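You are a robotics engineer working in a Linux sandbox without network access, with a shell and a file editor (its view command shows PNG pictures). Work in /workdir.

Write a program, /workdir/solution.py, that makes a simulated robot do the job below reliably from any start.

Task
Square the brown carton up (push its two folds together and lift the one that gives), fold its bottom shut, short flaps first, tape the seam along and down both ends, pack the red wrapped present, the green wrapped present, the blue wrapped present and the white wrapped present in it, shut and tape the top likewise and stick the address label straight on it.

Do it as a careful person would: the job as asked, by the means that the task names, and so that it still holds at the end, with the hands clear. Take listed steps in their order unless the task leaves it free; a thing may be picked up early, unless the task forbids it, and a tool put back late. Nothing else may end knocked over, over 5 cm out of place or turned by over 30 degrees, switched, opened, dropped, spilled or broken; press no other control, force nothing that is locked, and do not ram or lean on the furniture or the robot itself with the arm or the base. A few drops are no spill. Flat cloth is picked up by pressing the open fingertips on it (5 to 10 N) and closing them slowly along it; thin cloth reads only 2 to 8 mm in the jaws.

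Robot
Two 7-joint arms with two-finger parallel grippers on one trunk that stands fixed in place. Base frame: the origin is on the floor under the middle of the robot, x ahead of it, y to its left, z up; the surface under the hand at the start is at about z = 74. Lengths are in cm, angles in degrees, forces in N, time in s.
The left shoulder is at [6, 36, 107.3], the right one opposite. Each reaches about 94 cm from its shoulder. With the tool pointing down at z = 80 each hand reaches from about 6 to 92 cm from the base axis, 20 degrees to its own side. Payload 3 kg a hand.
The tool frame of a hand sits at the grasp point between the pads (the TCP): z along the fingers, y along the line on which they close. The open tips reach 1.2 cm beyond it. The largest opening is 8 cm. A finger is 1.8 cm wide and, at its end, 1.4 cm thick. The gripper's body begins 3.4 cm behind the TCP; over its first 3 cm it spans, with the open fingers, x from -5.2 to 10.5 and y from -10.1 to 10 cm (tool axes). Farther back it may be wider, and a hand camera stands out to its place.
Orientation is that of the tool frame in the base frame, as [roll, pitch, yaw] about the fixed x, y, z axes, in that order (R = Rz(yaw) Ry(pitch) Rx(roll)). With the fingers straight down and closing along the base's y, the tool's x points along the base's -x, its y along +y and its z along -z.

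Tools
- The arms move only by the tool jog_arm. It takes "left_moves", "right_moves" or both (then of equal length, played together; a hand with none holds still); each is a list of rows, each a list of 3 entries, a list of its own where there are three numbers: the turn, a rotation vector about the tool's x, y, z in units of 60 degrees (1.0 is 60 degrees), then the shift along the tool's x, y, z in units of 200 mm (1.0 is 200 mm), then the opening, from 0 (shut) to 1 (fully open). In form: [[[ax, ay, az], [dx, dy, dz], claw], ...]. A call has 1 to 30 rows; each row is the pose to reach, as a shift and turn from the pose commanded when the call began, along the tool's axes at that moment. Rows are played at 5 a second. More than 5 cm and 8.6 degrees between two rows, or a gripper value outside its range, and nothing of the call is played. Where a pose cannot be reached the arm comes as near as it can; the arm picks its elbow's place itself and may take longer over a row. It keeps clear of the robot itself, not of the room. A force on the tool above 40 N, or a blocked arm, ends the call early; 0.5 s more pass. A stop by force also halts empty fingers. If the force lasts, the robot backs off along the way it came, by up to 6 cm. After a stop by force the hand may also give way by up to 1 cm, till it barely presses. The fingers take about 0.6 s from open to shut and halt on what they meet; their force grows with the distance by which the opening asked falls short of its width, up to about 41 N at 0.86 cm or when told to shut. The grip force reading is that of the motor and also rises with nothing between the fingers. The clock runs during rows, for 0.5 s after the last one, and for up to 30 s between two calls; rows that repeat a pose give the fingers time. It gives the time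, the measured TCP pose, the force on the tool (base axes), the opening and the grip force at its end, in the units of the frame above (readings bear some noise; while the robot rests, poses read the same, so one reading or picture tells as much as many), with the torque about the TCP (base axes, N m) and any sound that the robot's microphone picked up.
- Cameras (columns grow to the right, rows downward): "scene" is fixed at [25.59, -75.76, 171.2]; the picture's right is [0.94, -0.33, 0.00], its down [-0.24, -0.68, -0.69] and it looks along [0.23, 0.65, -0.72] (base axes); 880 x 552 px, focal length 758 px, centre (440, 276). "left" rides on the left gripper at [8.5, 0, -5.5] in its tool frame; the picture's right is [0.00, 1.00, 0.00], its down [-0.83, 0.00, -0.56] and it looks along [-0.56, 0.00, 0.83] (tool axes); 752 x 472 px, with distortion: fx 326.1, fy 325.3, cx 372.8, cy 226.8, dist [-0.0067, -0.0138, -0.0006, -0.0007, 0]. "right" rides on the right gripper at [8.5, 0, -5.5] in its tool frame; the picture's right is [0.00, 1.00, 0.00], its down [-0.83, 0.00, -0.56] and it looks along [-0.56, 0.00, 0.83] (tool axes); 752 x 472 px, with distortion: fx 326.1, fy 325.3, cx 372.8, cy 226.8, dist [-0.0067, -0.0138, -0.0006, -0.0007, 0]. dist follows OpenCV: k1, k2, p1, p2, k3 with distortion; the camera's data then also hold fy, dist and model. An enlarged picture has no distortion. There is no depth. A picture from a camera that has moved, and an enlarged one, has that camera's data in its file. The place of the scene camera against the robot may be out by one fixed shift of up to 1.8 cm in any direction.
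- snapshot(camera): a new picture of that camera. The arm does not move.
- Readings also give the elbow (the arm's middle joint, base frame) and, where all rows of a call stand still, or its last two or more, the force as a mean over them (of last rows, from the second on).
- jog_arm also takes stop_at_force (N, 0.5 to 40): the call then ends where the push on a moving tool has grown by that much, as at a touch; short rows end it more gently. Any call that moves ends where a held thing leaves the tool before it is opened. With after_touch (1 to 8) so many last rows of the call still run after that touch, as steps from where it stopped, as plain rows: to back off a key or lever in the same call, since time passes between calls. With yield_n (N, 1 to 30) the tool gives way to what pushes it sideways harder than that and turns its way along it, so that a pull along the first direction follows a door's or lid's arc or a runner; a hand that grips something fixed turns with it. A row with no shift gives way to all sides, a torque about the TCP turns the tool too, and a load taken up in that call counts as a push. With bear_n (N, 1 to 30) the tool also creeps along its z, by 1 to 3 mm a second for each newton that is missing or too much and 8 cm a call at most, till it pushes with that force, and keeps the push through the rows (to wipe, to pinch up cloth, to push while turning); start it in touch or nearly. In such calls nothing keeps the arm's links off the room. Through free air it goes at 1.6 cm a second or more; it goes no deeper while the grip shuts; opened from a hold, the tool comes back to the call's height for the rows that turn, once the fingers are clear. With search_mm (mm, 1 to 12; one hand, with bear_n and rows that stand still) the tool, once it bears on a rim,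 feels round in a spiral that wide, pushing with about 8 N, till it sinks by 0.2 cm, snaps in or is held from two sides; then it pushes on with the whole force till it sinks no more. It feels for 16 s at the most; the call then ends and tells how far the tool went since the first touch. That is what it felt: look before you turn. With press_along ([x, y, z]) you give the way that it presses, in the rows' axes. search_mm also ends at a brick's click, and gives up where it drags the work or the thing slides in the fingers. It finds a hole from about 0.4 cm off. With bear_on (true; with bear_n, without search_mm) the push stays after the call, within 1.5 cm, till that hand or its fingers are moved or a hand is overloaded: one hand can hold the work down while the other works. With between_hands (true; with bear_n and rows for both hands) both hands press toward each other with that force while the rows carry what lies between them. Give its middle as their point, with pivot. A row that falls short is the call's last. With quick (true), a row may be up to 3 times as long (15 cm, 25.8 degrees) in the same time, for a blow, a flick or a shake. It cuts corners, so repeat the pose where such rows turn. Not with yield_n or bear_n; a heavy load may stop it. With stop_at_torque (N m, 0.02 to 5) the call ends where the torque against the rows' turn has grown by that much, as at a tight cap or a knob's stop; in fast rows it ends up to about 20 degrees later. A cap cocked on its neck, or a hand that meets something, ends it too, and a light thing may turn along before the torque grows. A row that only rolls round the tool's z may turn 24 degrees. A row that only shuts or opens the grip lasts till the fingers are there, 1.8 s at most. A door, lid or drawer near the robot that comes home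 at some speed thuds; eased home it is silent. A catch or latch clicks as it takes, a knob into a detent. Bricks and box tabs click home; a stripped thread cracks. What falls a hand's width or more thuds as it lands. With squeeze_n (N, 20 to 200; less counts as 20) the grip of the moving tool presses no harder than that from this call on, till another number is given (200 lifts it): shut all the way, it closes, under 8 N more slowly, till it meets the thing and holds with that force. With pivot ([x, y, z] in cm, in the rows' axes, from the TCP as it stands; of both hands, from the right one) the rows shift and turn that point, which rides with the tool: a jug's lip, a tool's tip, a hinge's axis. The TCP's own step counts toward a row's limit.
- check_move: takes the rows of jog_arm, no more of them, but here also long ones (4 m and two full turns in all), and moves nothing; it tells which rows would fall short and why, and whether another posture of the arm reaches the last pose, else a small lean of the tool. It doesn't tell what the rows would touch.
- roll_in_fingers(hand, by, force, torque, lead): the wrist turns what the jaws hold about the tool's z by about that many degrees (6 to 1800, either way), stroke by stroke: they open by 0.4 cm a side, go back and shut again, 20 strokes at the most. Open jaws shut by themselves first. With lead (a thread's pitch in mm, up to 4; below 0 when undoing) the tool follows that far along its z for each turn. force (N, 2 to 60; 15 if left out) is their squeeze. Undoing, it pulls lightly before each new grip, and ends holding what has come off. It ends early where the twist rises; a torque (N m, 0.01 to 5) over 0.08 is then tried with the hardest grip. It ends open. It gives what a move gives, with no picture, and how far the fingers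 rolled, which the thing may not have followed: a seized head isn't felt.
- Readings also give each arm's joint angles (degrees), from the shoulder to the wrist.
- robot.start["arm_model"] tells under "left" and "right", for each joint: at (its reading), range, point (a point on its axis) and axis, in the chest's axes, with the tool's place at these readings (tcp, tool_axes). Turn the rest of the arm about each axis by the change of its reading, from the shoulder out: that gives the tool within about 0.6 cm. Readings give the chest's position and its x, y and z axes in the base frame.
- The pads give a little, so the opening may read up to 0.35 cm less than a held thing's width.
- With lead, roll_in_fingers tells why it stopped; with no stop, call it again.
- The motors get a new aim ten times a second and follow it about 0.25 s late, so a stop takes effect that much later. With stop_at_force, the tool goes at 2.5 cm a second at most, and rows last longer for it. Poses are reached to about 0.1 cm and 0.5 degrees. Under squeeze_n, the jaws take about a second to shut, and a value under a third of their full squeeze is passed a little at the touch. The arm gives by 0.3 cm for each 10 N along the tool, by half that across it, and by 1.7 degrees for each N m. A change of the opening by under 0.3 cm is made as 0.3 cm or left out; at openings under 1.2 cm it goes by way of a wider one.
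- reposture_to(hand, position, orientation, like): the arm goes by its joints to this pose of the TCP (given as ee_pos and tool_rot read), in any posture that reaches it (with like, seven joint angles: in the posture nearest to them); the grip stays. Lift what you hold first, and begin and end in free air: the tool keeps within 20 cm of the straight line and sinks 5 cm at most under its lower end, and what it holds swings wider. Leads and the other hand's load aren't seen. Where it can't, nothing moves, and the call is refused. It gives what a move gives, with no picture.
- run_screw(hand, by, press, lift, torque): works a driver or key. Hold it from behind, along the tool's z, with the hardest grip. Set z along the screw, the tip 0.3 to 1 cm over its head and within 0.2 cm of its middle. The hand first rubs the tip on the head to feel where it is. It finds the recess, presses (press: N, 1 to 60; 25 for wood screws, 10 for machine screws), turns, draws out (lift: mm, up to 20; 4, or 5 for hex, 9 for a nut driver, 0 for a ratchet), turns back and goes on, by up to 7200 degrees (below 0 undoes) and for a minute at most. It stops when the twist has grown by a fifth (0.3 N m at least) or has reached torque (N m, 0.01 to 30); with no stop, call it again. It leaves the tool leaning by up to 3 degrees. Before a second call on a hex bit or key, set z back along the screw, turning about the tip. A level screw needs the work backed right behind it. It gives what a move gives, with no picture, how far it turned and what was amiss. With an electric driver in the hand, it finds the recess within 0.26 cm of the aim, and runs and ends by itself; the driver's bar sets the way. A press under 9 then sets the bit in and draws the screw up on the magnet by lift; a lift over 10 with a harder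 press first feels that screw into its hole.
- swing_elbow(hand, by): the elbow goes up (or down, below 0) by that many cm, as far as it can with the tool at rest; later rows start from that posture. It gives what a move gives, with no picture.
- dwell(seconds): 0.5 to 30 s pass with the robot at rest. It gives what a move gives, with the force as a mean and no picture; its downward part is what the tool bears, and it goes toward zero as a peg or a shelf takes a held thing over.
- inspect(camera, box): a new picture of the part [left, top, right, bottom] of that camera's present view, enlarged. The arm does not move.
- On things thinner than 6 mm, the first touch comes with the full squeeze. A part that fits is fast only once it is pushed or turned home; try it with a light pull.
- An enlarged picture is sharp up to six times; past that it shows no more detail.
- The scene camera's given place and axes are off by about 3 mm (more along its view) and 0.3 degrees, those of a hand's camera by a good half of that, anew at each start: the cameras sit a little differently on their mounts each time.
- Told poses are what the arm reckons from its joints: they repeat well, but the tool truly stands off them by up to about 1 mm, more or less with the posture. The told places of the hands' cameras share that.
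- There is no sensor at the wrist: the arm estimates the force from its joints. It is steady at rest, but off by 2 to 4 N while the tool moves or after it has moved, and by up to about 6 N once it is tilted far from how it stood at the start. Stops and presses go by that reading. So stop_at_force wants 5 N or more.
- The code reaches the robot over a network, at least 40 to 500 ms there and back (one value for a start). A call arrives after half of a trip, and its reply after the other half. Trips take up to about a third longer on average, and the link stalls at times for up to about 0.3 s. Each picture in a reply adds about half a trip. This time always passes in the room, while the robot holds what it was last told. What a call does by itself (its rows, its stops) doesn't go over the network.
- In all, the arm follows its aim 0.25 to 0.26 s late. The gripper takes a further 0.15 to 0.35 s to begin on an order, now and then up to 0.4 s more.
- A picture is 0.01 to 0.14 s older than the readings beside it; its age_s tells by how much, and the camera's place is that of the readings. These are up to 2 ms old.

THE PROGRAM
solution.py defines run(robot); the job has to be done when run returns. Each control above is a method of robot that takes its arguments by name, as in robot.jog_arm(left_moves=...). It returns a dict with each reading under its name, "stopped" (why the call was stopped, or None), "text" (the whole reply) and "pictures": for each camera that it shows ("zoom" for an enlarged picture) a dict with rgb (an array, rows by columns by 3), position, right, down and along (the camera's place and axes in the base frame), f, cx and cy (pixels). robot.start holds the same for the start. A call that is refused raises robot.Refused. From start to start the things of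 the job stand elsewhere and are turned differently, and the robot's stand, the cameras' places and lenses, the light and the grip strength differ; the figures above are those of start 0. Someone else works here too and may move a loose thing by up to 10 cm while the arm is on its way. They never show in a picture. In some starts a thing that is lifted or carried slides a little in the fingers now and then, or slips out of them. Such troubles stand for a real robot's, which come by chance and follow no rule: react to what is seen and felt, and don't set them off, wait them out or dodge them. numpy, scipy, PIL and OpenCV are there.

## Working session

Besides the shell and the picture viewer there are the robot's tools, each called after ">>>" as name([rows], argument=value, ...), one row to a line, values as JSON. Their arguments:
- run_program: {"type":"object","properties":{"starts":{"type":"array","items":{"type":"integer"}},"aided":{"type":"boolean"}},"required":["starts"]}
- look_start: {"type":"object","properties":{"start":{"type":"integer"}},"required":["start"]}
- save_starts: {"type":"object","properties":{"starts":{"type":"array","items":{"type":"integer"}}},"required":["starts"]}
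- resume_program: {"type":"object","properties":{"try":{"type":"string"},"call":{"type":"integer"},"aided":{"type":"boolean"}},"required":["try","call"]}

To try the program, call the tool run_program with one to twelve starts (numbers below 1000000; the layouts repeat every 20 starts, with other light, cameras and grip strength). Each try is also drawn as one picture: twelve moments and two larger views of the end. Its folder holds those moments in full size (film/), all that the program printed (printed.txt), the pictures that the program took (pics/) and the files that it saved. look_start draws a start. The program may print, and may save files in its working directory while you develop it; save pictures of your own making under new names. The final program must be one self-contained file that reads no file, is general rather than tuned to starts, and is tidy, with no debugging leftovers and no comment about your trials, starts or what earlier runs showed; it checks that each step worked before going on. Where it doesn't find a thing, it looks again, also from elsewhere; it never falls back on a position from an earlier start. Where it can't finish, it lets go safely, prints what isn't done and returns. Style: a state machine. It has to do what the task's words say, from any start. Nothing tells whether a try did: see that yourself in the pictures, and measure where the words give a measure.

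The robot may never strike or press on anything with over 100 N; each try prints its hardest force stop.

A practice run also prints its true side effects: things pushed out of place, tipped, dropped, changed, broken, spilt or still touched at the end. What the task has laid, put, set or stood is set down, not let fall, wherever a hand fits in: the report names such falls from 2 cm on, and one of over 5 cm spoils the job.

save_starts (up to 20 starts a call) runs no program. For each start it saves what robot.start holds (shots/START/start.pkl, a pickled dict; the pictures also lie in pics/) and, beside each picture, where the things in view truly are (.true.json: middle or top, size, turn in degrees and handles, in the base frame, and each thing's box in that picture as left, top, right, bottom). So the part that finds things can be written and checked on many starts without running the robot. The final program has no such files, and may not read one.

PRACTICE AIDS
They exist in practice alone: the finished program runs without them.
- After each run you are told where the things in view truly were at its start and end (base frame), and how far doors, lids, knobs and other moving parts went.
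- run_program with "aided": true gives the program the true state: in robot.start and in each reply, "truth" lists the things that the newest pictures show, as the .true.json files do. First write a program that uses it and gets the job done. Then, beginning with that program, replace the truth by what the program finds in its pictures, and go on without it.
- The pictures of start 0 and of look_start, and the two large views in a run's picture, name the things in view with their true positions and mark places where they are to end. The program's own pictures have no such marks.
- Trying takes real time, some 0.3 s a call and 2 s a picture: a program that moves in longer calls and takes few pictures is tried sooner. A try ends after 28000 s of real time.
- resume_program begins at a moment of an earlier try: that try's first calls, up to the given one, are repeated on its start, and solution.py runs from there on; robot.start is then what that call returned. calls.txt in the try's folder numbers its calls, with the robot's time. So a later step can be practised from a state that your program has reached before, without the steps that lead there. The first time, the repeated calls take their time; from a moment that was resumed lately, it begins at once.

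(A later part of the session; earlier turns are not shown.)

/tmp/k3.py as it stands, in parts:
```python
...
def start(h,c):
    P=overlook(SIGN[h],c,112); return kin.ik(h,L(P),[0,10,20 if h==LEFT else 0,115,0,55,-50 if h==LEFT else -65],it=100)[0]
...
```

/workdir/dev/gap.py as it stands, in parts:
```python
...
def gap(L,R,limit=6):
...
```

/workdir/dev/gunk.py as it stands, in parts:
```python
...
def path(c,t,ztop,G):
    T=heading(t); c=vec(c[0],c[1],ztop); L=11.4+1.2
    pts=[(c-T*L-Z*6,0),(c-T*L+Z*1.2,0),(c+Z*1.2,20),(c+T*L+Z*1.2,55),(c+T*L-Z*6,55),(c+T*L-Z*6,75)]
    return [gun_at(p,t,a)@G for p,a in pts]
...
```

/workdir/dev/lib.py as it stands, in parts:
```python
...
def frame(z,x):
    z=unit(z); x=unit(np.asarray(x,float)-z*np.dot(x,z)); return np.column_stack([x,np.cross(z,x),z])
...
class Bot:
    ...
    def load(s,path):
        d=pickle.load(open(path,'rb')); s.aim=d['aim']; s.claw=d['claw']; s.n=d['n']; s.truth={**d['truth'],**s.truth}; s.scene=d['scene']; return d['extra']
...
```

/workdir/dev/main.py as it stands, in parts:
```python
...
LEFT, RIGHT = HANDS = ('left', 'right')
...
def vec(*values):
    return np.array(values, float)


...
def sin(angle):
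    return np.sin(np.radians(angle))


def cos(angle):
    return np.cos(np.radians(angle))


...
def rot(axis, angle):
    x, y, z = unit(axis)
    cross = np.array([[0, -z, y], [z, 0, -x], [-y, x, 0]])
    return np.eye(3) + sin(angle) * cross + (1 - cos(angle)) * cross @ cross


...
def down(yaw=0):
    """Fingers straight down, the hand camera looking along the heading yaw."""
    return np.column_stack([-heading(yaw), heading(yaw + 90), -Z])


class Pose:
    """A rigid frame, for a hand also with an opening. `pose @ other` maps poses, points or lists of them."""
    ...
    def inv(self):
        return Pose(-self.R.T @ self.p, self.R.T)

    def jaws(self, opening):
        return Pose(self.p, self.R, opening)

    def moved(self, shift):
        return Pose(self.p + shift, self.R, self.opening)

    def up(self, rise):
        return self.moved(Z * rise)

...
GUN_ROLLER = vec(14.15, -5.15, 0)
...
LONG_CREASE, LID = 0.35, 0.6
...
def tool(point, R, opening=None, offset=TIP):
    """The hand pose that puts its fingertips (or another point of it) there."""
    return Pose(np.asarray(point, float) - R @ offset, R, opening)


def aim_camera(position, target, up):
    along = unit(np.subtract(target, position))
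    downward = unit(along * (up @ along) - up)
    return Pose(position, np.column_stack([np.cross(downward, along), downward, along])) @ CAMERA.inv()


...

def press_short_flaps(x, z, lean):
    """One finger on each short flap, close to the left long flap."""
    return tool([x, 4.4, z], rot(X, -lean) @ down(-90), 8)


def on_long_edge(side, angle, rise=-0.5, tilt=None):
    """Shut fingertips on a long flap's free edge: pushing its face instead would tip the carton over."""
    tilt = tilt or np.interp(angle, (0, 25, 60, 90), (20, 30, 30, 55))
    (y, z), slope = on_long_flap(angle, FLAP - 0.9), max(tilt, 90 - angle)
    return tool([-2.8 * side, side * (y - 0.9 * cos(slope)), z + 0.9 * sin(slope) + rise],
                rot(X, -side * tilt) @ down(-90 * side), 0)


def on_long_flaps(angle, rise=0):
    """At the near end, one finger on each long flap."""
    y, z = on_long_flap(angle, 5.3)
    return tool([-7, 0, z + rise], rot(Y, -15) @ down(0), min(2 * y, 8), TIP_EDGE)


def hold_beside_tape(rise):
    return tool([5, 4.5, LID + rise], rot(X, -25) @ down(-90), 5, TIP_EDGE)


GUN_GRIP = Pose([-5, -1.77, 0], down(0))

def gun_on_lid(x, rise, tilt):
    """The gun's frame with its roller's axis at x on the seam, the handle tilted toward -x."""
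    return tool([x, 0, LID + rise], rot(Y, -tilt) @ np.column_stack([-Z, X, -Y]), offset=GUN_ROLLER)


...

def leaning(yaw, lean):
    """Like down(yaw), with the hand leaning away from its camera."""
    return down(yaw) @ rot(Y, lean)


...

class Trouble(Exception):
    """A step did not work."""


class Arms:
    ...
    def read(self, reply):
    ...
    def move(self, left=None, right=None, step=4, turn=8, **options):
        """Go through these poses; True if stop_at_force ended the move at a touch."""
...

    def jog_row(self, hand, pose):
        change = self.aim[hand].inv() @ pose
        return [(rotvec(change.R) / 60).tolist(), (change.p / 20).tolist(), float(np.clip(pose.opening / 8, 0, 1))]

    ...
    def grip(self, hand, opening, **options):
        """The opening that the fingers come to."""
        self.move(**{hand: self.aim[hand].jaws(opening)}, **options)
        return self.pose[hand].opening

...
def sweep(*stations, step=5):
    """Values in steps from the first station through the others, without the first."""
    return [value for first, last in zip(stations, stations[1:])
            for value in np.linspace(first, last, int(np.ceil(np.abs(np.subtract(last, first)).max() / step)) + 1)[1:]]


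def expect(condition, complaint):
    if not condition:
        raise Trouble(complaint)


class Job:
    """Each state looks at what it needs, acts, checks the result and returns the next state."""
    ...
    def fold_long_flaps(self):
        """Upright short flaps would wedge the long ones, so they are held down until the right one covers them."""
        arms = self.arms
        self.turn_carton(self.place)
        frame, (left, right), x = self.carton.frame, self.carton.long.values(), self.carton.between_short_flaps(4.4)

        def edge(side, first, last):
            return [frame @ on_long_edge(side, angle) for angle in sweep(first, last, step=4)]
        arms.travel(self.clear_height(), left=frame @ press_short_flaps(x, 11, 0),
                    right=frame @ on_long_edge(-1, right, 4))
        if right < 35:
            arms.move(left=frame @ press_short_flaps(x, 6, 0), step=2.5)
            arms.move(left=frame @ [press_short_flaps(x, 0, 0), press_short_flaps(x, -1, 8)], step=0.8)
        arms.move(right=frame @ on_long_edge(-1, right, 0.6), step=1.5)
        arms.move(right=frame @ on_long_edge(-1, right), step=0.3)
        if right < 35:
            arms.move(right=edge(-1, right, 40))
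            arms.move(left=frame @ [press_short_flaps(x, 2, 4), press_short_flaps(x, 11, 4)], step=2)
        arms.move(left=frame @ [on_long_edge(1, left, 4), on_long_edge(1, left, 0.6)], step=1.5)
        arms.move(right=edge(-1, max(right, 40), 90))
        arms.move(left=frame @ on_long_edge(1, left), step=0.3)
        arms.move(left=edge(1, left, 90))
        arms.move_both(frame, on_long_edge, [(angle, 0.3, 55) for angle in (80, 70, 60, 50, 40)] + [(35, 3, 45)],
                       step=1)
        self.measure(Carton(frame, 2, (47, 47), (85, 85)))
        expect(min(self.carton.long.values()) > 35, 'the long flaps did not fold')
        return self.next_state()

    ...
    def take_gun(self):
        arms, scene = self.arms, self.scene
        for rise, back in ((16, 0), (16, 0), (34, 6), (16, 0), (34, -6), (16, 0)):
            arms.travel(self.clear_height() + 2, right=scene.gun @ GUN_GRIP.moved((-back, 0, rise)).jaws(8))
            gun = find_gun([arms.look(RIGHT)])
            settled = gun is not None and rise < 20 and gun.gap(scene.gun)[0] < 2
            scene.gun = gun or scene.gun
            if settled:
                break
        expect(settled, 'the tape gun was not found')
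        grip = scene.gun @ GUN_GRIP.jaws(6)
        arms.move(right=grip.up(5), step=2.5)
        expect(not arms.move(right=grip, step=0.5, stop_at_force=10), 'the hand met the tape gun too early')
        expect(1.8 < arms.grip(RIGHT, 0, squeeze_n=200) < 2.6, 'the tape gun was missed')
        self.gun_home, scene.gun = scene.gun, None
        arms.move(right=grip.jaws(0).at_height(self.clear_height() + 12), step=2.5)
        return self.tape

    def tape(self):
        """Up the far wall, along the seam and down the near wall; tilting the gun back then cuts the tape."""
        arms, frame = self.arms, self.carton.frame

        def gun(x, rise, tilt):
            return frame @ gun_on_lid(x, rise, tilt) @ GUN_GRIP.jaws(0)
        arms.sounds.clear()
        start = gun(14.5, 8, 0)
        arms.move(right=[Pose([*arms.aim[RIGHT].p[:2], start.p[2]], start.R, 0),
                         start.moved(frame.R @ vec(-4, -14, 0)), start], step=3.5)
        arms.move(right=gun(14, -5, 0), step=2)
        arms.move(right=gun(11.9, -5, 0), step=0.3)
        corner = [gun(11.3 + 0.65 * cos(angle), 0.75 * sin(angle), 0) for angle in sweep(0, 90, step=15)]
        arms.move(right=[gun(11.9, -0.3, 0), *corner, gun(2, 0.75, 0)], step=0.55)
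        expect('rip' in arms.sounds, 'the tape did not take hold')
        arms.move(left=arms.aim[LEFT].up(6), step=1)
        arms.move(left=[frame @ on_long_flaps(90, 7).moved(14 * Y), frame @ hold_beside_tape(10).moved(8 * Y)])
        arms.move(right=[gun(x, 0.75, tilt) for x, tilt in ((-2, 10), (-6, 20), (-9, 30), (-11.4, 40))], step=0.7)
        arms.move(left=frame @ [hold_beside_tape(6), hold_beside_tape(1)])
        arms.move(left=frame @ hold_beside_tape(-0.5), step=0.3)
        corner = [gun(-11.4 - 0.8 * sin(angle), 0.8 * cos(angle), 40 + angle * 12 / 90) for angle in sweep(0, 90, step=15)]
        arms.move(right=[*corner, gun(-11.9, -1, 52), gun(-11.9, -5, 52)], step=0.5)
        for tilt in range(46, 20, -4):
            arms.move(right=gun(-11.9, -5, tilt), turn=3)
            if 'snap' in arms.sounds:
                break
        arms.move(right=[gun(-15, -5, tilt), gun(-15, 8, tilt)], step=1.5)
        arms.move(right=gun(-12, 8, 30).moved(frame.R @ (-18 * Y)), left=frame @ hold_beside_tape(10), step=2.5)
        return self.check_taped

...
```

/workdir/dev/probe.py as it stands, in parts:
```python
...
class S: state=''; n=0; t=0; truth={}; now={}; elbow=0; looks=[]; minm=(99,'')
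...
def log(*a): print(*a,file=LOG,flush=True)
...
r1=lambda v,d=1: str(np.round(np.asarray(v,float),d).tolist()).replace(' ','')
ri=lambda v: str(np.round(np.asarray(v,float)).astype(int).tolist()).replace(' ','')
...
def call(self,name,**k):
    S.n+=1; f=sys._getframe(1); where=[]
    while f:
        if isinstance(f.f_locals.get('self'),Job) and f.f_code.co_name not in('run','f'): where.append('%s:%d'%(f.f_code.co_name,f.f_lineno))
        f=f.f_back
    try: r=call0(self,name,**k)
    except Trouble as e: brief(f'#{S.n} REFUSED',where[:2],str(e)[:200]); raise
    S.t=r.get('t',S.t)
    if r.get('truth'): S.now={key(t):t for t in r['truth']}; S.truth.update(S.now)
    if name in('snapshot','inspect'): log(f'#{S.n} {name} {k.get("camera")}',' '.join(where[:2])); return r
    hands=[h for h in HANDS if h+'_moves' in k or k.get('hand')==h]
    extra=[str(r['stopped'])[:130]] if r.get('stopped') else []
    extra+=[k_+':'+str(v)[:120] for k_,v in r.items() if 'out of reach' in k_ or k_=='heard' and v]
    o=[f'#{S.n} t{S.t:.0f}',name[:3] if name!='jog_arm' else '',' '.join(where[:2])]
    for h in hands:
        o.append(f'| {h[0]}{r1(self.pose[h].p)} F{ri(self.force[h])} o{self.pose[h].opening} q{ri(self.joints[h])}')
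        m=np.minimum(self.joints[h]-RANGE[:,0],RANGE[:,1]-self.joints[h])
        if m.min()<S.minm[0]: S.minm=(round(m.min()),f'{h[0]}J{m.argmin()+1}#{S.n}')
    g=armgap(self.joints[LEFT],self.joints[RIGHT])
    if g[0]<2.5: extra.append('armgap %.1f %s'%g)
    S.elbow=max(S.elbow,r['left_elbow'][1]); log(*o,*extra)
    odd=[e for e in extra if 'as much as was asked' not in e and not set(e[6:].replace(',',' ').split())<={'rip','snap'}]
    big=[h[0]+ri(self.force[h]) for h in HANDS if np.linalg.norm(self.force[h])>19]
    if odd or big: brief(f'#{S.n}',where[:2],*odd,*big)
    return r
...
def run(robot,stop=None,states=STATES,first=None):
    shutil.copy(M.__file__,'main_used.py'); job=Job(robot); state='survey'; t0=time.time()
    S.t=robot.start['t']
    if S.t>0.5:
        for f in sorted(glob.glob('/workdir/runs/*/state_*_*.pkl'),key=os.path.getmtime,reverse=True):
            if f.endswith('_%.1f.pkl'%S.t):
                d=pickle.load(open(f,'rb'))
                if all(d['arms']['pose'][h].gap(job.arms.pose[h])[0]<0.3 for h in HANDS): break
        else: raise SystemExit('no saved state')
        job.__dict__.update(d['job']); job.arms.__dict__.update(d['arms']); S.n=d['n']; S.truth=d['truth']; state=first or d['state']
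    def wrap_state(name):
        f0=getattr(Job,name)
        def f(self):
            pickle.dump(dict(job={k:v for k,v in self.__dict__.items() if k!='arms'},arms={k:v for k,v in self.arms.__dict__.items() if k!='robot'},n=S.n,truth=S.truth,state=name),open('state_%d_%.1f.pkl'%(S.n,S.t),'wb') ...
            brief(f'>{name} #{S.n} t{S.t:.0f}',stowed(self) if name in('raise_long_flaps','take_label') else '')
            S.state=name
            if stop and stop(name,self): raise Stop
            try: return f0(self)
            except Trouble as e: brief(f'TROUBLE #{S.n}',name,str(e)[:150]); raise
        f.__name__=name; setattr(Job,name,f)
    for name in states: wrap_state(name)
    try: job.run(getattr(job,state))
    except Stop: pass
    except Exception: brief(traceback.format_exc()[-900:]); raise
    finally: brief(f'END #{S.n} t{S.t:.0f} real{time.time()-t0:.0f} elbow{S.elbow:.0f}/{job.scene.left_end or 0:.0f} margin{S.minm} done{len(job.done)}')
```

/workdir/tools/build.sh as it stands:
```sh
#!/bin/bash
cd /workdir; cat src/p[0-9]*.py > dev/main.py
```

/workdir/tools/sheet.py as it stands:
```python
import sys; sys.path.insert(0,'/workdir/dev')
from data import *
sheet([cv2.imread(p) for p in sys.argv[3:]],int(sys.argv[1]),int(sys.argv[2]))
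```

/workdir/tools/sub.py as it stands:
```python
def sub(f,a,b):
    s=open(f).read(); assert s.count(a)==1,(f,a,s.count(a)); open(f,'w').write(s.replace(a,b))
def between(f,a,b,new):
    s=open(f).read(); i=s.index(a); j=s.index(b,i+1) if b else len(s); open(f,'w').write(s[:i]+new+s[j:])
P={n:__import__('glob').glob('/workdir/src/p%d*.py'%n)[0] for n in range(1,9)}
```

View /workdir/view/m.png

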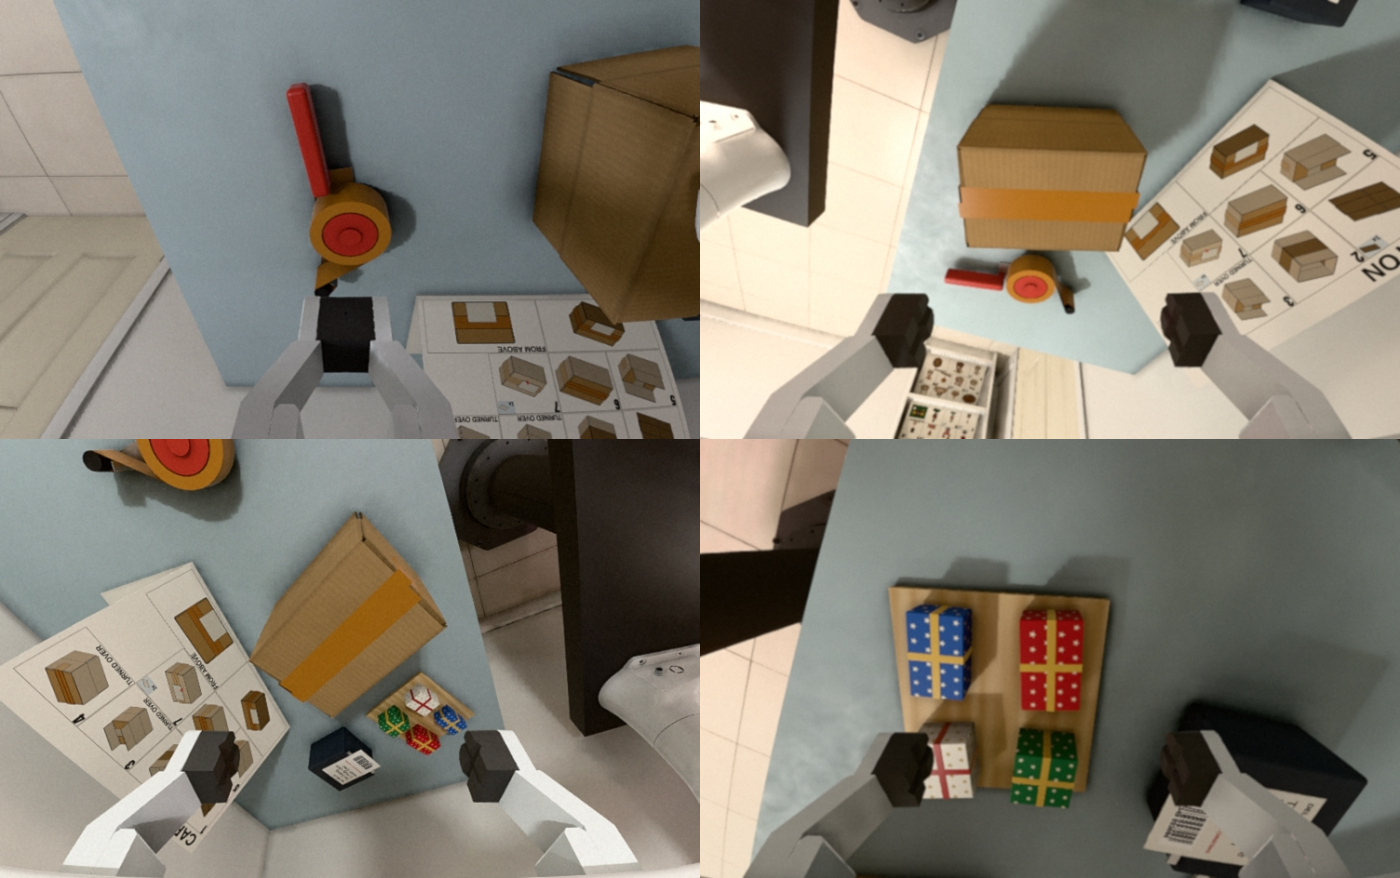

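```bash
cd /workdir/dev; cat > /tmp/a.py <<'E'
import sys; sys.path.insert(0,'/workdir/dev')
from gap import *
f=lambda l:' '.join('%.1f%s'%(g[0],g[1]) for g in l)
def P(z,y,lean): return tool([0,y,z],rot(X,-lean)@down(-90),8)
for T in (30,40,48):
  R=on_long_edge(-1,40,-0.5,T)
  for lean,dy in ((4,0),(8,0),(8,0.14),(12,0.14)):
    print(T,lean,dy,f([gap(P(z,4.4+dy*(z+1),lean),R) for z in (-1,1,3,5,7,9,11)]))
print('tape',f([gap(on_long_flaps(90,r),gun_on_lid(x,0.75,0)@GUN_GRIP.jaws(2.2)) for x,r in ((5,0),(3,0),(2,0),(2,3),(2,6),(4,6),(5,6))]))
E
python3 /tmp/a.py
```

```text
30 4 0 1.7box-f1 1.8box-f2 0.8box-box 0.7box-box 0.5box-box 1.3box-box 2.3box-box
30 8 0 2.2box-f2 2.3box-f1 1.5box-box 1.2box-box 0.9box-box 1.8box-box 2.8box-box
30 8 0.14 2.2box-f2 2.6box-f2 2.0box-box 2.0box-box 2.0box-box 3.0box-box 4.3box-box
30 12 0.14 2.6box-f2 3.0box-box 2.7box-box 2.5box-box 2.5box-box 3.6box-box 4.8box-box
40 4 0 1.8box-f1 1.8box-f1 2.2box-box 2.0box-box 1.9box-box 2.3box-box 3.6box-box
40 8 0 2.3box-f2 2.3box-f1 2.8box-box 2.5box-box 2.3box-box 2.9box-box 4.2box-box
40 8 0.14 2.3box-f2 2.6box-f2 3.4box-box 3.4box-box 3.4box-box 4.1box-box 5.4box-box
40 12 0.14 2.7box-f1 3.1box-f1 4.0box-box 3.9box-box 3.8box-box 4.6box-box 6.0box-box
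48 4 0 1.9box-f1 1.9box-f2 3.1box-f2 3.1box-box 2.9box-box 3.2box-box 4.5box-box
48 8 0 2.4box-f2 2.4box-f2 3.6box-f2 3.6box-box 3.3box-box 3.8box-box 5.0box-box
48 8 0.14 2.4box-f2 2.7box-f2 4.0box-f2 4.4box-box 4.4box-box 5.0box-box 6.0
48 12 0.14 2.8box-f1 3.2box-f2 4.5box-f2 4.9box-box 4.9box-box 5.6box-box 6.0
tape 5.2wrist-body 3.4wrist-body 2.5wrist-body 1.8wrist-body 1.3box-body 1.5box-body 2.1box-body
```

```bash
cd /workdir/tools; cat > /tmp/ed.py <<'E'
from sub import *
sub(P[5],"(0, 25, 60, 90), (20, 30, 30, 55))","(0, 40, 60, 90), (20, 35, 35, 55))")
sub(P[5],'''def press_short_flaps(x, z, lean):
    """One finger on each short flap, close to the left long flap."""
    return tool([x, 4.4, z], rot(X, -lean) @ down(-90), 8)''','''def press_short_flaps(x, z, lean):
    """One finger on each short flap, close to the left long flap."""
    return tool([x, 4.4 + z * sin(lean), z], rot(X, -lean) @ down(-90), 8)''')
sub(P[8],"arms.move(left=frame @ [press_short_flaps(x, 2, 4), press_short_flaps(x, 11, 4)], step=2)","arms.move(left=frame @ press_short_flaps(x, 11, 8), step=2)")
sub(P[7],'''    def jog_row(self''','''    def bear(self, hand, path, force, direction, step):
        """Follow the path while pushing that way with this force; how much deeper than its end the hand got."""
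        self.move(**{hand: path}, step=step, bear_n=force, press_along=(direction @ self.aim[hand].R).tolist())
        deeper = (self.pose[hand].p - path[-1].p) @ direction
        self.aim[hand] = path[-1].moved((deeper + force / STIFFNESS) * direction)
        self.stopped.add(hand)
        return deeper

    def jog_row(self''')
sub(P[7],'class Trouble','STIFFNESS = 20\n\n\nclass Trouble')
between(P[8],'''        arms.move(right=gun(14, -5, 0), step=2)''','''        for tilt in range(46''','''        arms.move(right=gun(14, -5, 0), step=2)
        arms.move(right=gun(12.8, -5, 0), step=0.5)
        wall = 11.4 - arms.bear(RIGHT, [gun(12.6, -5, 0)] * 8, 9, -frame.R @ X, 0.55)
        arms.move(right=[arms.aim[RIGHT]] * 3)
        arms.bear(RIGHT, [arms.aim[RIGHT].up(4.7)], 9, -frame.R @ X, 0.55)
        arms.move(right=[gun(wall + 0.75 * cos(angle), 0.9 * sin(angle), 0) for angle in sweep(0, 90, step=15)], step=0.55)
        arms.bear(RIGHT, [gun(wall, 0.9, 0)] * 4 + [gun(4, 0.9, 0)], 9, -Z, 0.55)
        expect('rip' in arms.sounds, 'the tape did not take hold')
        arms.move(left=[frame @ on_long_flaps(90, 1.5), frame @ on_long_flaps(90, 3).moved(6 * Y)], step=1)
        arms.move(left=[frame @ on_long_flaps(90, 7).moved(14 * Y), frame @ hold_beside_tape(10).moved(8 * Y)])
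        rise = (frame.inv() @ arms.aim[RIGHT] @ GUN_GRIP.inv() @ GUN_ROLLER)[2] - LID
        rise -= arms.bear(RIGHT, [gun(x, rise, tilt) for x, tilt in ((-2, 10), (-6, 20), (-9, 30))], 9, -Z, 0.7) + 0.45
        arms.move(left=frame @ [hold_beside_tape(6), hold_beside_tape(1)])
        arms.move(left=frame @ hold_beside_tape(-0.5), step=0.3)
        corner = [gun(-11.4 - 0.8 * sin(angle), rise * cos(angle), 40 + angle * 12 / 90) for angle in sweep(0, 90, step=15)]
        arms.move(right=[gun(-11.4, rise, 40), *corner, gun(-12.1, -1, 52)], step=0.5)
        arms.bear(RIGHT, [gun(-12.1, -1, 52)] * 4 + [gun(-12.1, -5, 52)], 7, frame.R @ X, 0.5)
        wall = (frame.inv() @ arms.aim[RIGHT] @ GUN_GRIP.inv() @ GUN_ROLLER)[0]
''')
sub(P[8],"arms.move(right=gun(-11.9, -5, tilt), turn=3)","arms.move(right=gun(wall, -5, tilt), turn=3)")
sub('/workdir/dev/probe.py',"""    for h in hands:
        o.append(""","""    for h in hands:
        if S.state=='tape' and h==RIGHT: o.append('roller'+r1(S.job.carton.frame.inv()@self.pose[h]@GUN_GRIP.inv()@GUN_ROLLER-LID*Z,2)+'FK'+ri(self.force[h]@S.job.carton.frame.R)+('B' if 'bear_n' in k else '')+str([v for k_,v in r.items() if 'bear' in k_ or 'push' in k_]))
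        if 'bear_n' in k and not hasattr(S,'said'): S.said=1; log(r['text'])
        o.append(""")
sub('/workdir/dev/probe.py',"job=Job(robot);","job=S.job=Job(robot);")
E
python3 -c "import sys; sys.path.insert(0,'.'); exec(open('/tmp/ed.py').read())"; bash build.sh; cd ..; cat > solution.py <<'E'
import sys; sys.path.insert(0,'/workdir/dev')
import probe
def run(robot):
    probe.run(robot,stop=lambda name,job: name in('look_again','turn_over'))
E
```

```text
(no output)
```

>>> resume_program(try="runs/048_start3", call=84, aided=true)

```text
start 3: the program ran to its end; ended at 211 s after 13 calls; force stops 0; side effects: none; picture: runs/049_start3/film.png
truly, at the start (base frame, cm): brown carton middle [68.6, 6.0, 74.2], turned -87.0 degrees; wrapped present middle [55.0, 27.5, 76.5], turned 93.0 degrees; brown carton inside top [64.2, 5.8, 81.8], turned -87.0 degrees; wrapped present middle [55.1, 37.5, 76.7], turned 86.0 degrees; wrapped present middle [63.4, 27.4, 76.2], turned 88.0 degrees; wrapped present middle [63.5, 37.4, 76.4], turned 95.0 degrees; address label middle [83.7, 26.4, 81.5], turned -79.0 degrees; present board middle [59.3, 32.4, 74.4], turned 90.0 degrees; brown carton back bottom flap middle [60.4, -9.4, 75.1], turned to 0.0 degrees (shut 90.0, open 0.0); brown carton right bottom flap middle [61.0, -12.9, 74.4], turned to -0.0 degrees (shut 90.0, open 0.0); brown carton back wall middle [69.3, -9.0, 75.1], turned to 178.0 degrees (shut 90.0, open 0.0); brown carton right wall middle [69.5, -12.5, 74.4], turned to 2.0 degrees (shut 90.0, open 0.0); brown carton front bottom flap middle [59.7, 5.6, 74.2], turned to 0.0 degrees (shut 90.0, open 0.0); brown carton left bottom flap middle [60.0, 9.1, 74.8], turned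 to 0.0 degrees (shut 90.0, open 0.0); brown carton left wall middle [68.5, 9.5, 74.8], turned to 2.0 degrees (shut 90.0, open 0.0); brown carton back top flap middle [78.2, -8.5, 75.1], turned to 0.0 degrees (shut 90.0, open 0.0)
truly, at the end (base frame, cm): brown carton middle [60.6, 7.8, 86.6], turned 177.0 degrees; wrapped present middle [55.0, 27.5, 76.5], turned 93.0 degrees; wrapped present middle [55.1, 37.5, 76.7], turned 86.0 degrees; wrapped present middle [63.4, 27.4, 76.2], turned 88.0 degrees; wrapped present middle [63.5, 37.4, 76.4], turned 95.0 degrees; address label middle [83.7, 26.4, 81.5], turned -79.0 degrees; brown carton right bottom flap middle [52.8, 0.4, 91.5], turned to 88.0 degrees (shut 90.0, open 0.0); brown carton front bottom flap middle [60.5, 4.8, 94.0], turned to 52.4 degrees (shut 90.0, open 0.0); brown carton back bottom flap middle [59.7, -4.5, 94.1], turned to 52.2 degrees (shut 90.0, open 0.0); brown carton right wall middle [49.0, 0.6, 86.6], turned to 88.7 degrees (shut 90.0, open 0.0); brown carton left bottom flap middle [67.5, -0.2, 91.5], turned to 88.0 degrees (shut 90.0, open 0.0); brown carton back wall middle [59.6, -7.6, 86.6], turned to 91.3 degrees (shut 90.0, open 0.0); brown carton left wall middle [71.3, -0.4, 86.6], turned to 88.7 degrees (shut 90.0, open 0.0); brown carton right top flap middle [49.0, 0.6, 78.2], turned to 0.7 degrees (shut 90.0, open 0.0); brown carton front top flap middle [60.6, 7.7, 77.8], turned to 0.8 degrees (shut 90.0, open 0.0); red tape gun middle [71.0, -32.1, 76.9], turned -6.0 degrees
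truly, parts that move: brown carton back bottom flap turns from 90 (shut) to 0 (open) degrees: 0 at the start, -11.5 to 90.3 on the way, 52.2 at the end; brown carton right bottom flap turns from 90 (shut) to 0 (open) degrees: -0 at the start, -0 to 116.7 on the way, 88 at the end; brown carton back wall turns from 90 (shut) to 0 (open) degrees: 178 at the start, 45 to 178 on the way, 91.3 at the end; brown carton right wall turns from 90 (shut) to 0 (open) degrees: 2 at the start, 2 to 135 on the way, 88.7 at the end; brown carton front bottom flap turns from 90 (shut) to 0 (open) degrees: 0 at the start, -3.6 to 90.3 on the way, 52.4 at the end; brown carton left bottom flap turns from 90 (shut) to 0 (open) degrees: 0 at the start, 0 to 120.3 on the way, 88 at the end; brown carton left wall turns from 90 (shut) to 0 (open) degrees: 2 at the start, 2 to 135 on the way, 88.7 at the end; brown carton back top flap turns from 90 (shut) to 0 (open) degrees: 0 at the start, -0.1 to 1.1 on the way, 0.6 at the end
tape: the tape did not take hold
```

```bash
cd /workdir; cat runs/049_start3/log.txt | sed 's/ o[0-9.]* q/ q/g' | cut -c1-420; ls runs/049_start3/film
```

```text
== >tape #84 t177 
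#85 t183  tape:1262 roller[14.64,-0.09,7.97]FK[2,0,-6][] | r[78.0,0.7,119.0] F[2,0,-6] q[14,40,0,68,94,77,71]
#86 t185  tape:1264 roller[13.98,-0.03,-4.91]FK[1,1,-3][] | r[77.4,0.8,106.1] F[1,1,-3] q[14,47,0,73,97,78,59]
#87 t186  tape:1265 roller[13.05,-0.02,-4.96]FK[4,0,-6][] | r[76.3,0.8,106.1] F[4,0,-6] q[14,45,0,77,97,78,57]
t: 188.5
left_ee_pos: [53.87, 0.79, 93.26]
left_tool_rot: [-179.9, 15.3, -179.9]
left_force: [-1.3, 2.3, 9.2]
left_mean force: [-1.05, 2.17, 9.08]
left_moment: [-0.32, 0.12, 0.03]
left_opening: 4.75
left_grasp_force: 0.0
left_joint angles: [13.8, 15.6, 23.5, 125.1, -29.8, 31.3, 60.3]
left_elbow: [20.5, 29.1, 135.7]
right_ee_pos: [75.74, 0.72, 106.06]
right_tool_rot: [93.2, -88.9, 177.0]
right_force: [5.4, 0.3, -7.1]
right_mean force: [5.0, 0.37, -6.68]
right_moment: [0.26, -0.45, -0.1]
right_opening: 2.23
right_grasp_force: 23.1
right_joint angles: [14.1, 43.3, 0.4, 79.2, 97.5, 77.9, 55.6]
right_elbow: [32.79, -29.21, 124.6]
right joints allow a turn about the tool's z of: [60.0, -260.0]
chest position: [0.02, -0.02, 107.3]
chest axes: [[1.0, 0.0, 0.0], [0.0, 1.0, 0.0], [0.0, 0.0, 1.0]]
#88 t188  tape:1266 roller[12.69,-0.04,-5.05]FK[5,0,-7]B[] | r[75.7,0.7,106.1] F[5,0,-7] q[14,43,0,79,98,78,56]
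#89 t190  tape:1267 roller[12.65,-0.04,-5.05]FK[5,0,-7][] | r[75.7,0.7,106.1] F[5,0,-7] q[14,43,0,79,98,78,56]
#90 t192  tape:1268 roller[11.75,0.04,-0.27]FK[1,1,-4]B[] | r[75.1,0.8,110.8] F[1,1,-4] q[14,39,1,81,97,78,60]
#91 t194  tape:1269 roller[11.52,-0.02,0.91]FK[1,-1,-5][] | r[74.9,0.7,112.0] F[1,-1,-5] q[14,38,1,81,96,78,61]
#92 t198  tape:1270 roller[5.39,0.2,-0.65]FK[5,1,3]B[] | r[68.0,0.6,110.5] F[5,1,3] q[13,26,3,100,100,76,50]
== TROUBLE #92 tape the tape did not take hold
#93 t202  put_gun_back:1292 let_go:1468 roller[23.2,-39.42,19.34]FK[0,0,-5][] | r[65.0,-33.3,111.3] F[0,0,-5] q[15,6,-13,105,1,70,7]
#94 t205  put_gun_back:1293 let_go:1468 roller[23.2,-39.49,-11.87]FK[1,0,-2][] | r[65.0,-33.3,80.0] F[1,0,-2] q[14,33,-11,117,11,31,1]
#95 t208  put_gun_back:1294 let_go:1468 roller[23.16,-39.4,-14.52]FK[2,1,-3][] | r[65.0,-33.2,77.2] F[2,1,-3] q[13,36,-10,117,12,28,0] stopped in row 9 (right hand): the force on the tool changed by as much as was asked; the commanded pose now lies on the row's lin
#96 t209  put_gun_back:1295 let_go:1468 roller[23.17,-39.41,-14.65]FK[2,2,-2][] | r[65.0,-33.2,77.3] F[2,2,-2] q[13,36,-9,116,12,28,0]
#97 t211  rise:1464 let_go:1468 | l[53.8,0.8,103.7] F[1,1,0] q[12,5,27,122,-17,43,50] roller[23.37,-39.48,11.4]FK[0,1,-1][] | r[65.2,-33.3,103.3] F[0,1,-1] q[16,10,-14,112,3,58,6]
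== >look_again #97 t211 
== END #97 t211 real98 elbow30/59 margin(48, 'rJ7#85') done2
00_0s.png
01_21s.png
02_32s.png
03_54s.png
04_68s.png
05_85s.png
06_96s.png
07_118s.png
08_134s.png
09_162s.png
10_183s.png
11_211s.png
```

```bash
cd /workdir; cat > dev/exp.py <<'E'
from probe import *
import probe
def tape(self):
    arms=self.arms
    r=arms.call('dwell',seconds=0.5); log(r['right_moment'],r['right_force'],r['right_grasp_force'])
    arms.call('snapshot',camera='right'); log(S.now.get('red tape gun'))
    r=arms.call('snapshot',camera='scene'); log(S.now.get('red tape gun'))
    arms.move(left=arms.aim[LEFT].up(10))
    arms.move(left=aim_camera(arms.aim[RIGHT].p+vec(0,32,0),arms.aim[RIGHT].p+vec(4,0,0),Z).jaws(8))
    r=arms.call('snapshot',camera='left'); log(S.now.get('red tape gun'))
Job.tape=tape
E
cat > solution.py <<'E'
import sys; sys.path.insert(0,'/workdir/dev')
import probe, exp
def run(robot):
    probe.run(robot,stop=lambda name,job: name in('look_again','turn_over'))
E
grep -h "grasp_force\|about 4\|up to about" runs/0*/printed.txt | head -3; python3 - <<'E'
import pickle,glob
for f in sorted(glob.glob('/workdir/shots/*/start.pkl'))[:3]:
    d=pickle.load(open(f,'rb')); print([k for k in d])
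E
```

```text
4.044196844100952 ['stopped', 'text', 't', 'left_ee_pos', 'left_tool_rot', 'left_force', 'left_moment', 'left_opening', 'left_grasp_force', 'left_joint angles', 'left_elbow', 'right_ee_pos', 'right_tool_rot', 'right_force', 'right_moment', 'right_opening', 'right_grasp_force', 'right_joint angles', 'right_elbow', "left joints allow a turn about the tool's z of", 'chest position', 'chest axes', 'pictures'] []
left_grasp_force: 0.0
right_grasp_force: 0.1
['stopped', 'text', 't', 'left_ee_pos', 'left_tool_rot', 'left_force', 'left_moment', 'left_opening', 'left_grasp_force', 'left_joint angles', 'left_elbow', 'right_ee_pos', 'right_tool_rot', 'right_force', 'right_moment', 'right_opening', 'right_grasp_force', 'right_joint angles', 'right_elbow', 'chest position', 'chest axes', 'pictures', 'arm_model']
['stopped', 'text', 't', 'left_ee_pos', 'left_tool_rot', 'left_force', 'left_moment', 'left_opening', 'left_grasp_force', 'left_joint angles', 'left_elbow', 'right_ee_pos', 'right_tool_rot', 'right_force', 'right_moment', 'right_opening', 'right_grasp_force', 'right_joint angles', 'right_elbow', 'chest position', 'chest axes', 'pictures', 'arm_model']
['stopped', 'text', 't', 'left_ee_pos', 'left_tool_rot', 'left_force', 'left_moment', 'left_opening', 'left_grasp_force', 'left_joint angles', 'left_elbow', 'right_ee_pos', 'right_tool_rot', 'right_force', 'right_moment', 'right_opening', 'right_grasp_force', 'right_joint angles', 'right_elbow', 'chest position', 'chest axes', 'pictures', 'arm_model']
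```

>>> resume_program(try="runs/048_start3", call=84, aided=true)

```text
start 3: the program ran to its end; ended at 195 s after 11 calls; force stops 0; side effects: none; picture: runs/050_start3/film.png
truly, at the start (base frame, cm): brown carton middle [68.6, 6.0, 74.2], turned -87.0 degrees; wrapped present middle [55.0, 27.5, 76.5], turned 93.0 degrees; brown carton inside top [64.2, 5.8, 81.8], turned -87.0 degrees; wrapped present middle [55.1, 37.5, 76.7], turned 86.0 degrees; wrapped present middle [63.4, 27.4, 76.2], turned 88.0 degrees; wrapped present middle [63.5, 37.4, 76.4], turned 95.0 degrees; address label middle [83.7, 26.4, 81.5], turned -79.0 degrees; present board middle [59.3, 32.4, 74.4], turned 90.0 degrees; brown carton back bottom flap middle [60.4, -9.4, 75.1], turned to 0.0 degrees (shut 90.0, open 0.0); brown carton right bottom flap middle [61.0, -12.9, 74.4], turned to -0.0 degrees (shut 90.0, open 0.0); brown carton back wall middle [69.3, -9.0, 75.1], turned to 178.0 degrees (shut 90.0, open 0.0); brown carton right wall middle [69.5, -12.5, 74.4], turned to 2.0 degrees (shut 90.0, open 0.0); brown carton front bottom flap middle [59.7, 5.6, 74.2], turned to 0.0 degrees (shut 90.0, open 0.0); brown carton left bottom flap middle [60.0, 9.1, 74.8], turned to 0.0 degrees (shut 90.0, open 0.0); brown carton left wall middle [68.5, 9.5, 74.8], turned to 2.0 degrees (shut 90.0, open 0.0); brown carton back top flap middle [78.2, -8.5, 75.1], turned to 0.0 degrees (shut 90.0, open 0.0)
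truly, at the end (base frame, cm): brown carton middle [60.5, 8.3, 86.6], turned -179.0 degrees; wrapped present middle [55.0, 27.5, 76.5], turned 93.0 degrees; wrapped present middle [55.1, 37.5, 76.7], turned 86.0 degrees; wrapped present middle [63.4, 27.4, 76.2], turned 88.0 degrees; wrapped present middle [63.5, 37.4, 76.4], turned 95.0 degrees; address label middle [83.7, 26.4, 81.5], turned -79.0 degrees; brown carton back bottom flap middle [60.1, -4.0, 94.0], turned to 52.5 degrees (shut 90.0, open 0.0); brown carton left bottom flap middle [67.7, 0.9, 91.4], turned to 88.7 degrees (shut 90.0, open 0.0); brown carton front bottom flap middle [60.6, 5.3, 94.0], turned to 52.6 degrees (shut 90.0, open 0.0); brown carton back wall middle [60.1, -7.1, 86.6], turned to 92.5 degrees (shut 90.0, open 0.0); brown carton right bottom flap middle [52.9, 0.4, 91.4], turned to 88.7 degrees (shut 90.0, open 0.0); red tape gun middle [70.1, -32.0, 76.9], turned -6.0 degrees; brown carton left wall middle [71.5, 0.8, 86.6], turned to 87.5 degrees (shut 90.0, open 0.0); brown carton right wall middle [49.1, 0.5, 86.6], turned to 87.5 degrees (shut 90.0, open 0.0); brown carton back top flap middle [60.1, -7.0, 77.8], turned to 0.3 degrees (shut 90.0, open 0.0); brown carton left top flap middle [71.5, 0.8, 78.2], turned to -0.1 degrees (shut 90.0, open 0.0)
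truly, parts that move: brown carton back bottom flap turns from 90 (shut) to 0 (open) degrees: 0 at the start, 0 to 89.9 on the way, 52.5 at the end; brown carton right bottom flap turns from 90 (shut) to 0 (open) degrees: -0 at the start, -0 to 89.7 on the way, 88.7 at the end; brown carton back wall turns from 90 (shut) to 0 (open) degrees: 178 at the start, 92.5 to 178 on the way, 92.5 at the end; brown carton right wall turns from 90 (shut) to 0 (open) degrees: 2 at the start, 2 to 87.5 on the way, 87.5 at the end; brown carton front bottom flap turns from 90 (shut) to 0 (open) degrees: 0 at the start, 0 to 90 on the way, 52.6 at the end; brown carton left bottom flap turns from 90 (shut) to 0 (open) degrees: 0 at the start, 0 to 89.7 on the way, 88.7 at the end; brown carton left wall turns from 90 (shut) to 0 (open) degrees: 2 at the start, 2 to 87.5 on the way, 87.5 at the end; brown carton back top flap turns from 90 (shut) to 0 (open) degrees: 0 at the start, 0 to 0.4 on the way, 0.3 at the end
Not done: tape the bottom, pack the red present, pack the green present, pack the blue present, pack the white present, fold the top, tape the top, stick the label on
```

```bash
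cd /workdir; grep -v "^#\|^==" runs/050_start3/log.txt | cut -c1-400; ls runs/050_start3/pics/*.png | tail -3; python3 tools/sheet.py 2 700 $(ls runs/050_start3/pics/*.png | tail -3)
```

```text
[-0.09, 0.45, 0.13] [1.3, 0.9, -5.7] 23.0
{'name': 'red tape gun', 'centre': [69.5, -32.1, 113.0], 'size': [30.7, 12.5, 5.8], 'yaw': -6.0, 'tilt': 24, 'foot_top_z': [104.1, 122.0], 'handles': [[60.8, -33.0, 116.9]]}
{'name': 'red tape gun', 'centre': [69.5, -32.1, 113.0], 'size': [30.7, 12.5, 5.8], 'yaw': -6.0, 'tilt': 24, 'foot_top_z': [104.1, 122.0], 'handles': [[60.8, -33.0, 116.9]]}
{'name': 'red tape gun', 'centre': [69.4, -32.0, 113.0], 'size': [30.7, 12.5, 5.8], 'yaw': -6.0, 'tilt': 24, 'foot_top_z': [104.1, 122.0], 'handles': [[60.8, -32.9, 116.9]]}
runs/050_start3/pics/112_right.png
runs/050_start3/pics/113_scene.png
runs/050_start3/pics/116_left.png
```

View /workdir/view/m.png

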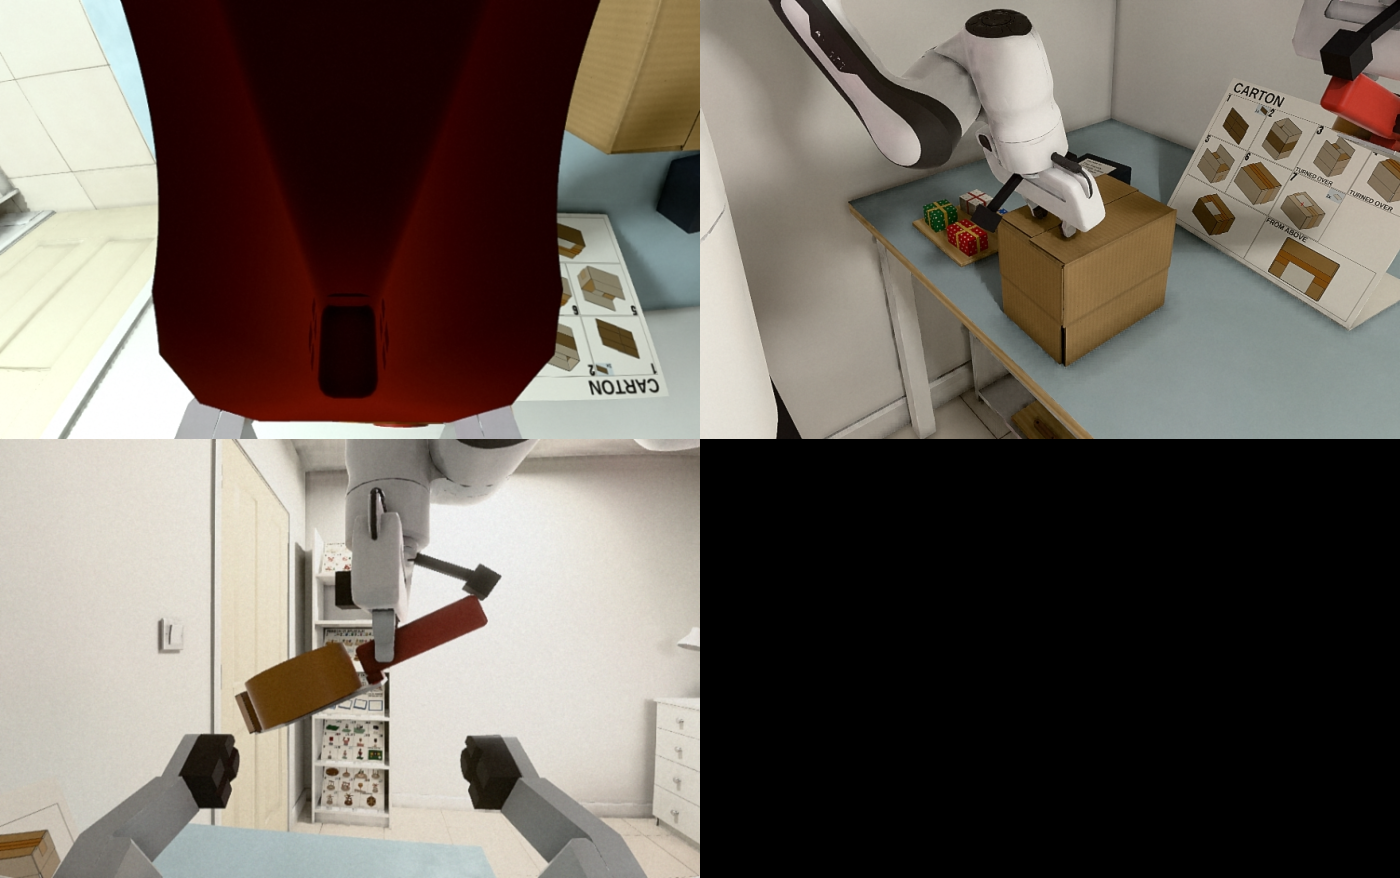

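```bash
cd /workdir/tools; cat > /tmp/ed.py <<'E'
from sub import *
sub(P[5],"GUN_GRIP = Pose([-5, -1.77, 0], down(0))","""# The gun is too nose-heavy for the pads alone: the hand leans back until the handle's end lies against it.
GUN_GRIP = Pose([-3.9, -1.77, 0], leaning(0, -19))""")
s=open(P[5]).read(); i=s.index('\n\ndef leaning'); d=s[i:]; s=s[:i]
s=s.replace('\n\ndef aim_camera',d+'\n\ndef aim_camera'); open(P[5],'w').write(s)
sub(P[8],"scene.gun @ GUN_GRIP.moved((-back, 0, rise)).jaws(8)","scene.gun @ Pose([-5 - back, -1.8, rise], down(0), 8)")
sub(P[8],"""expect(not arms.move(right=grip, step=0.5, stop_at_force=10), 'the hand met the tape gun too early')""","""expect(not arms.move(right=grip.up(0.5), step=0.5, stop_at_force=10), 'the hand met the tape gun too early')
        arms.move(right=grip, step=0.3)""")
sub('/workdir/dev/probe.py',"o{self.pose[h].opening} q","o{self.pose[h].opening} g{r[h+\"_grasp_force\"]:.0f} q")
sub('/workdir/dev/probe.py',"+str([v for k_,v in r.items() if 'bear' in k_ or 'push' in k_]))","+'M'+r1(np.array(r['right_moment'])@S.job.carton.frame.R,2))")
sub('/workdir/dev/probe.py',"        if 'bear_n' in k and not hasattr(S,'said'): S.said=1; log(r['text'])\n","")
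E
python3 -c "import sys; sys.path.insert(0,'.'); exec(open('/tmp/ed.py').read())"; bash build.sh; cd ..; cat > dev/exp.py <<'E'
from probe import *
import probe
def see(self):
    arms=self.arms
    arms.call('snapshot',camera='scene'); t=S.now.get('red tape gun'); log(t)
    if t: log('in hand', r1((arms.pose[RIGHT]@GUN_GRIP.inv()).inv()@vec(*t['handles'][0])), r1((arms.pose[RIGHT]@GUN_GRIP.inv()).inv()@vec(*t['centre'])))
def tape(self):
    arms, frame = self.arms, self.carton.frame
    see(self)
    def gun(x, rise, tilt): return frame @ gun_on_lid(x, rise, tilt) @ GUN_GRIP.jaws(0)
    start = gun(14.5, 8, 0)
    arms.move(right=[Pose([*arms.aim[RIGHT].p[:2], start.p[2]], start.R, 0), start.moved(frame.R @ vec(-4, -14, 0)), start], step=3.5)
    arms.move(right=gun(14, -5, 0), step=2); see(self)
    for x in np.arange(13.2,10.7,-0.3): arms.move(right=gun(x,-5,0),step=0.3)
    see(self)
    arms.move(right=gun(11.6,-0.5,0),step=0.5); see(self)
    raise Stop
Job.tape=tape
E
```

```text
(no output)
```

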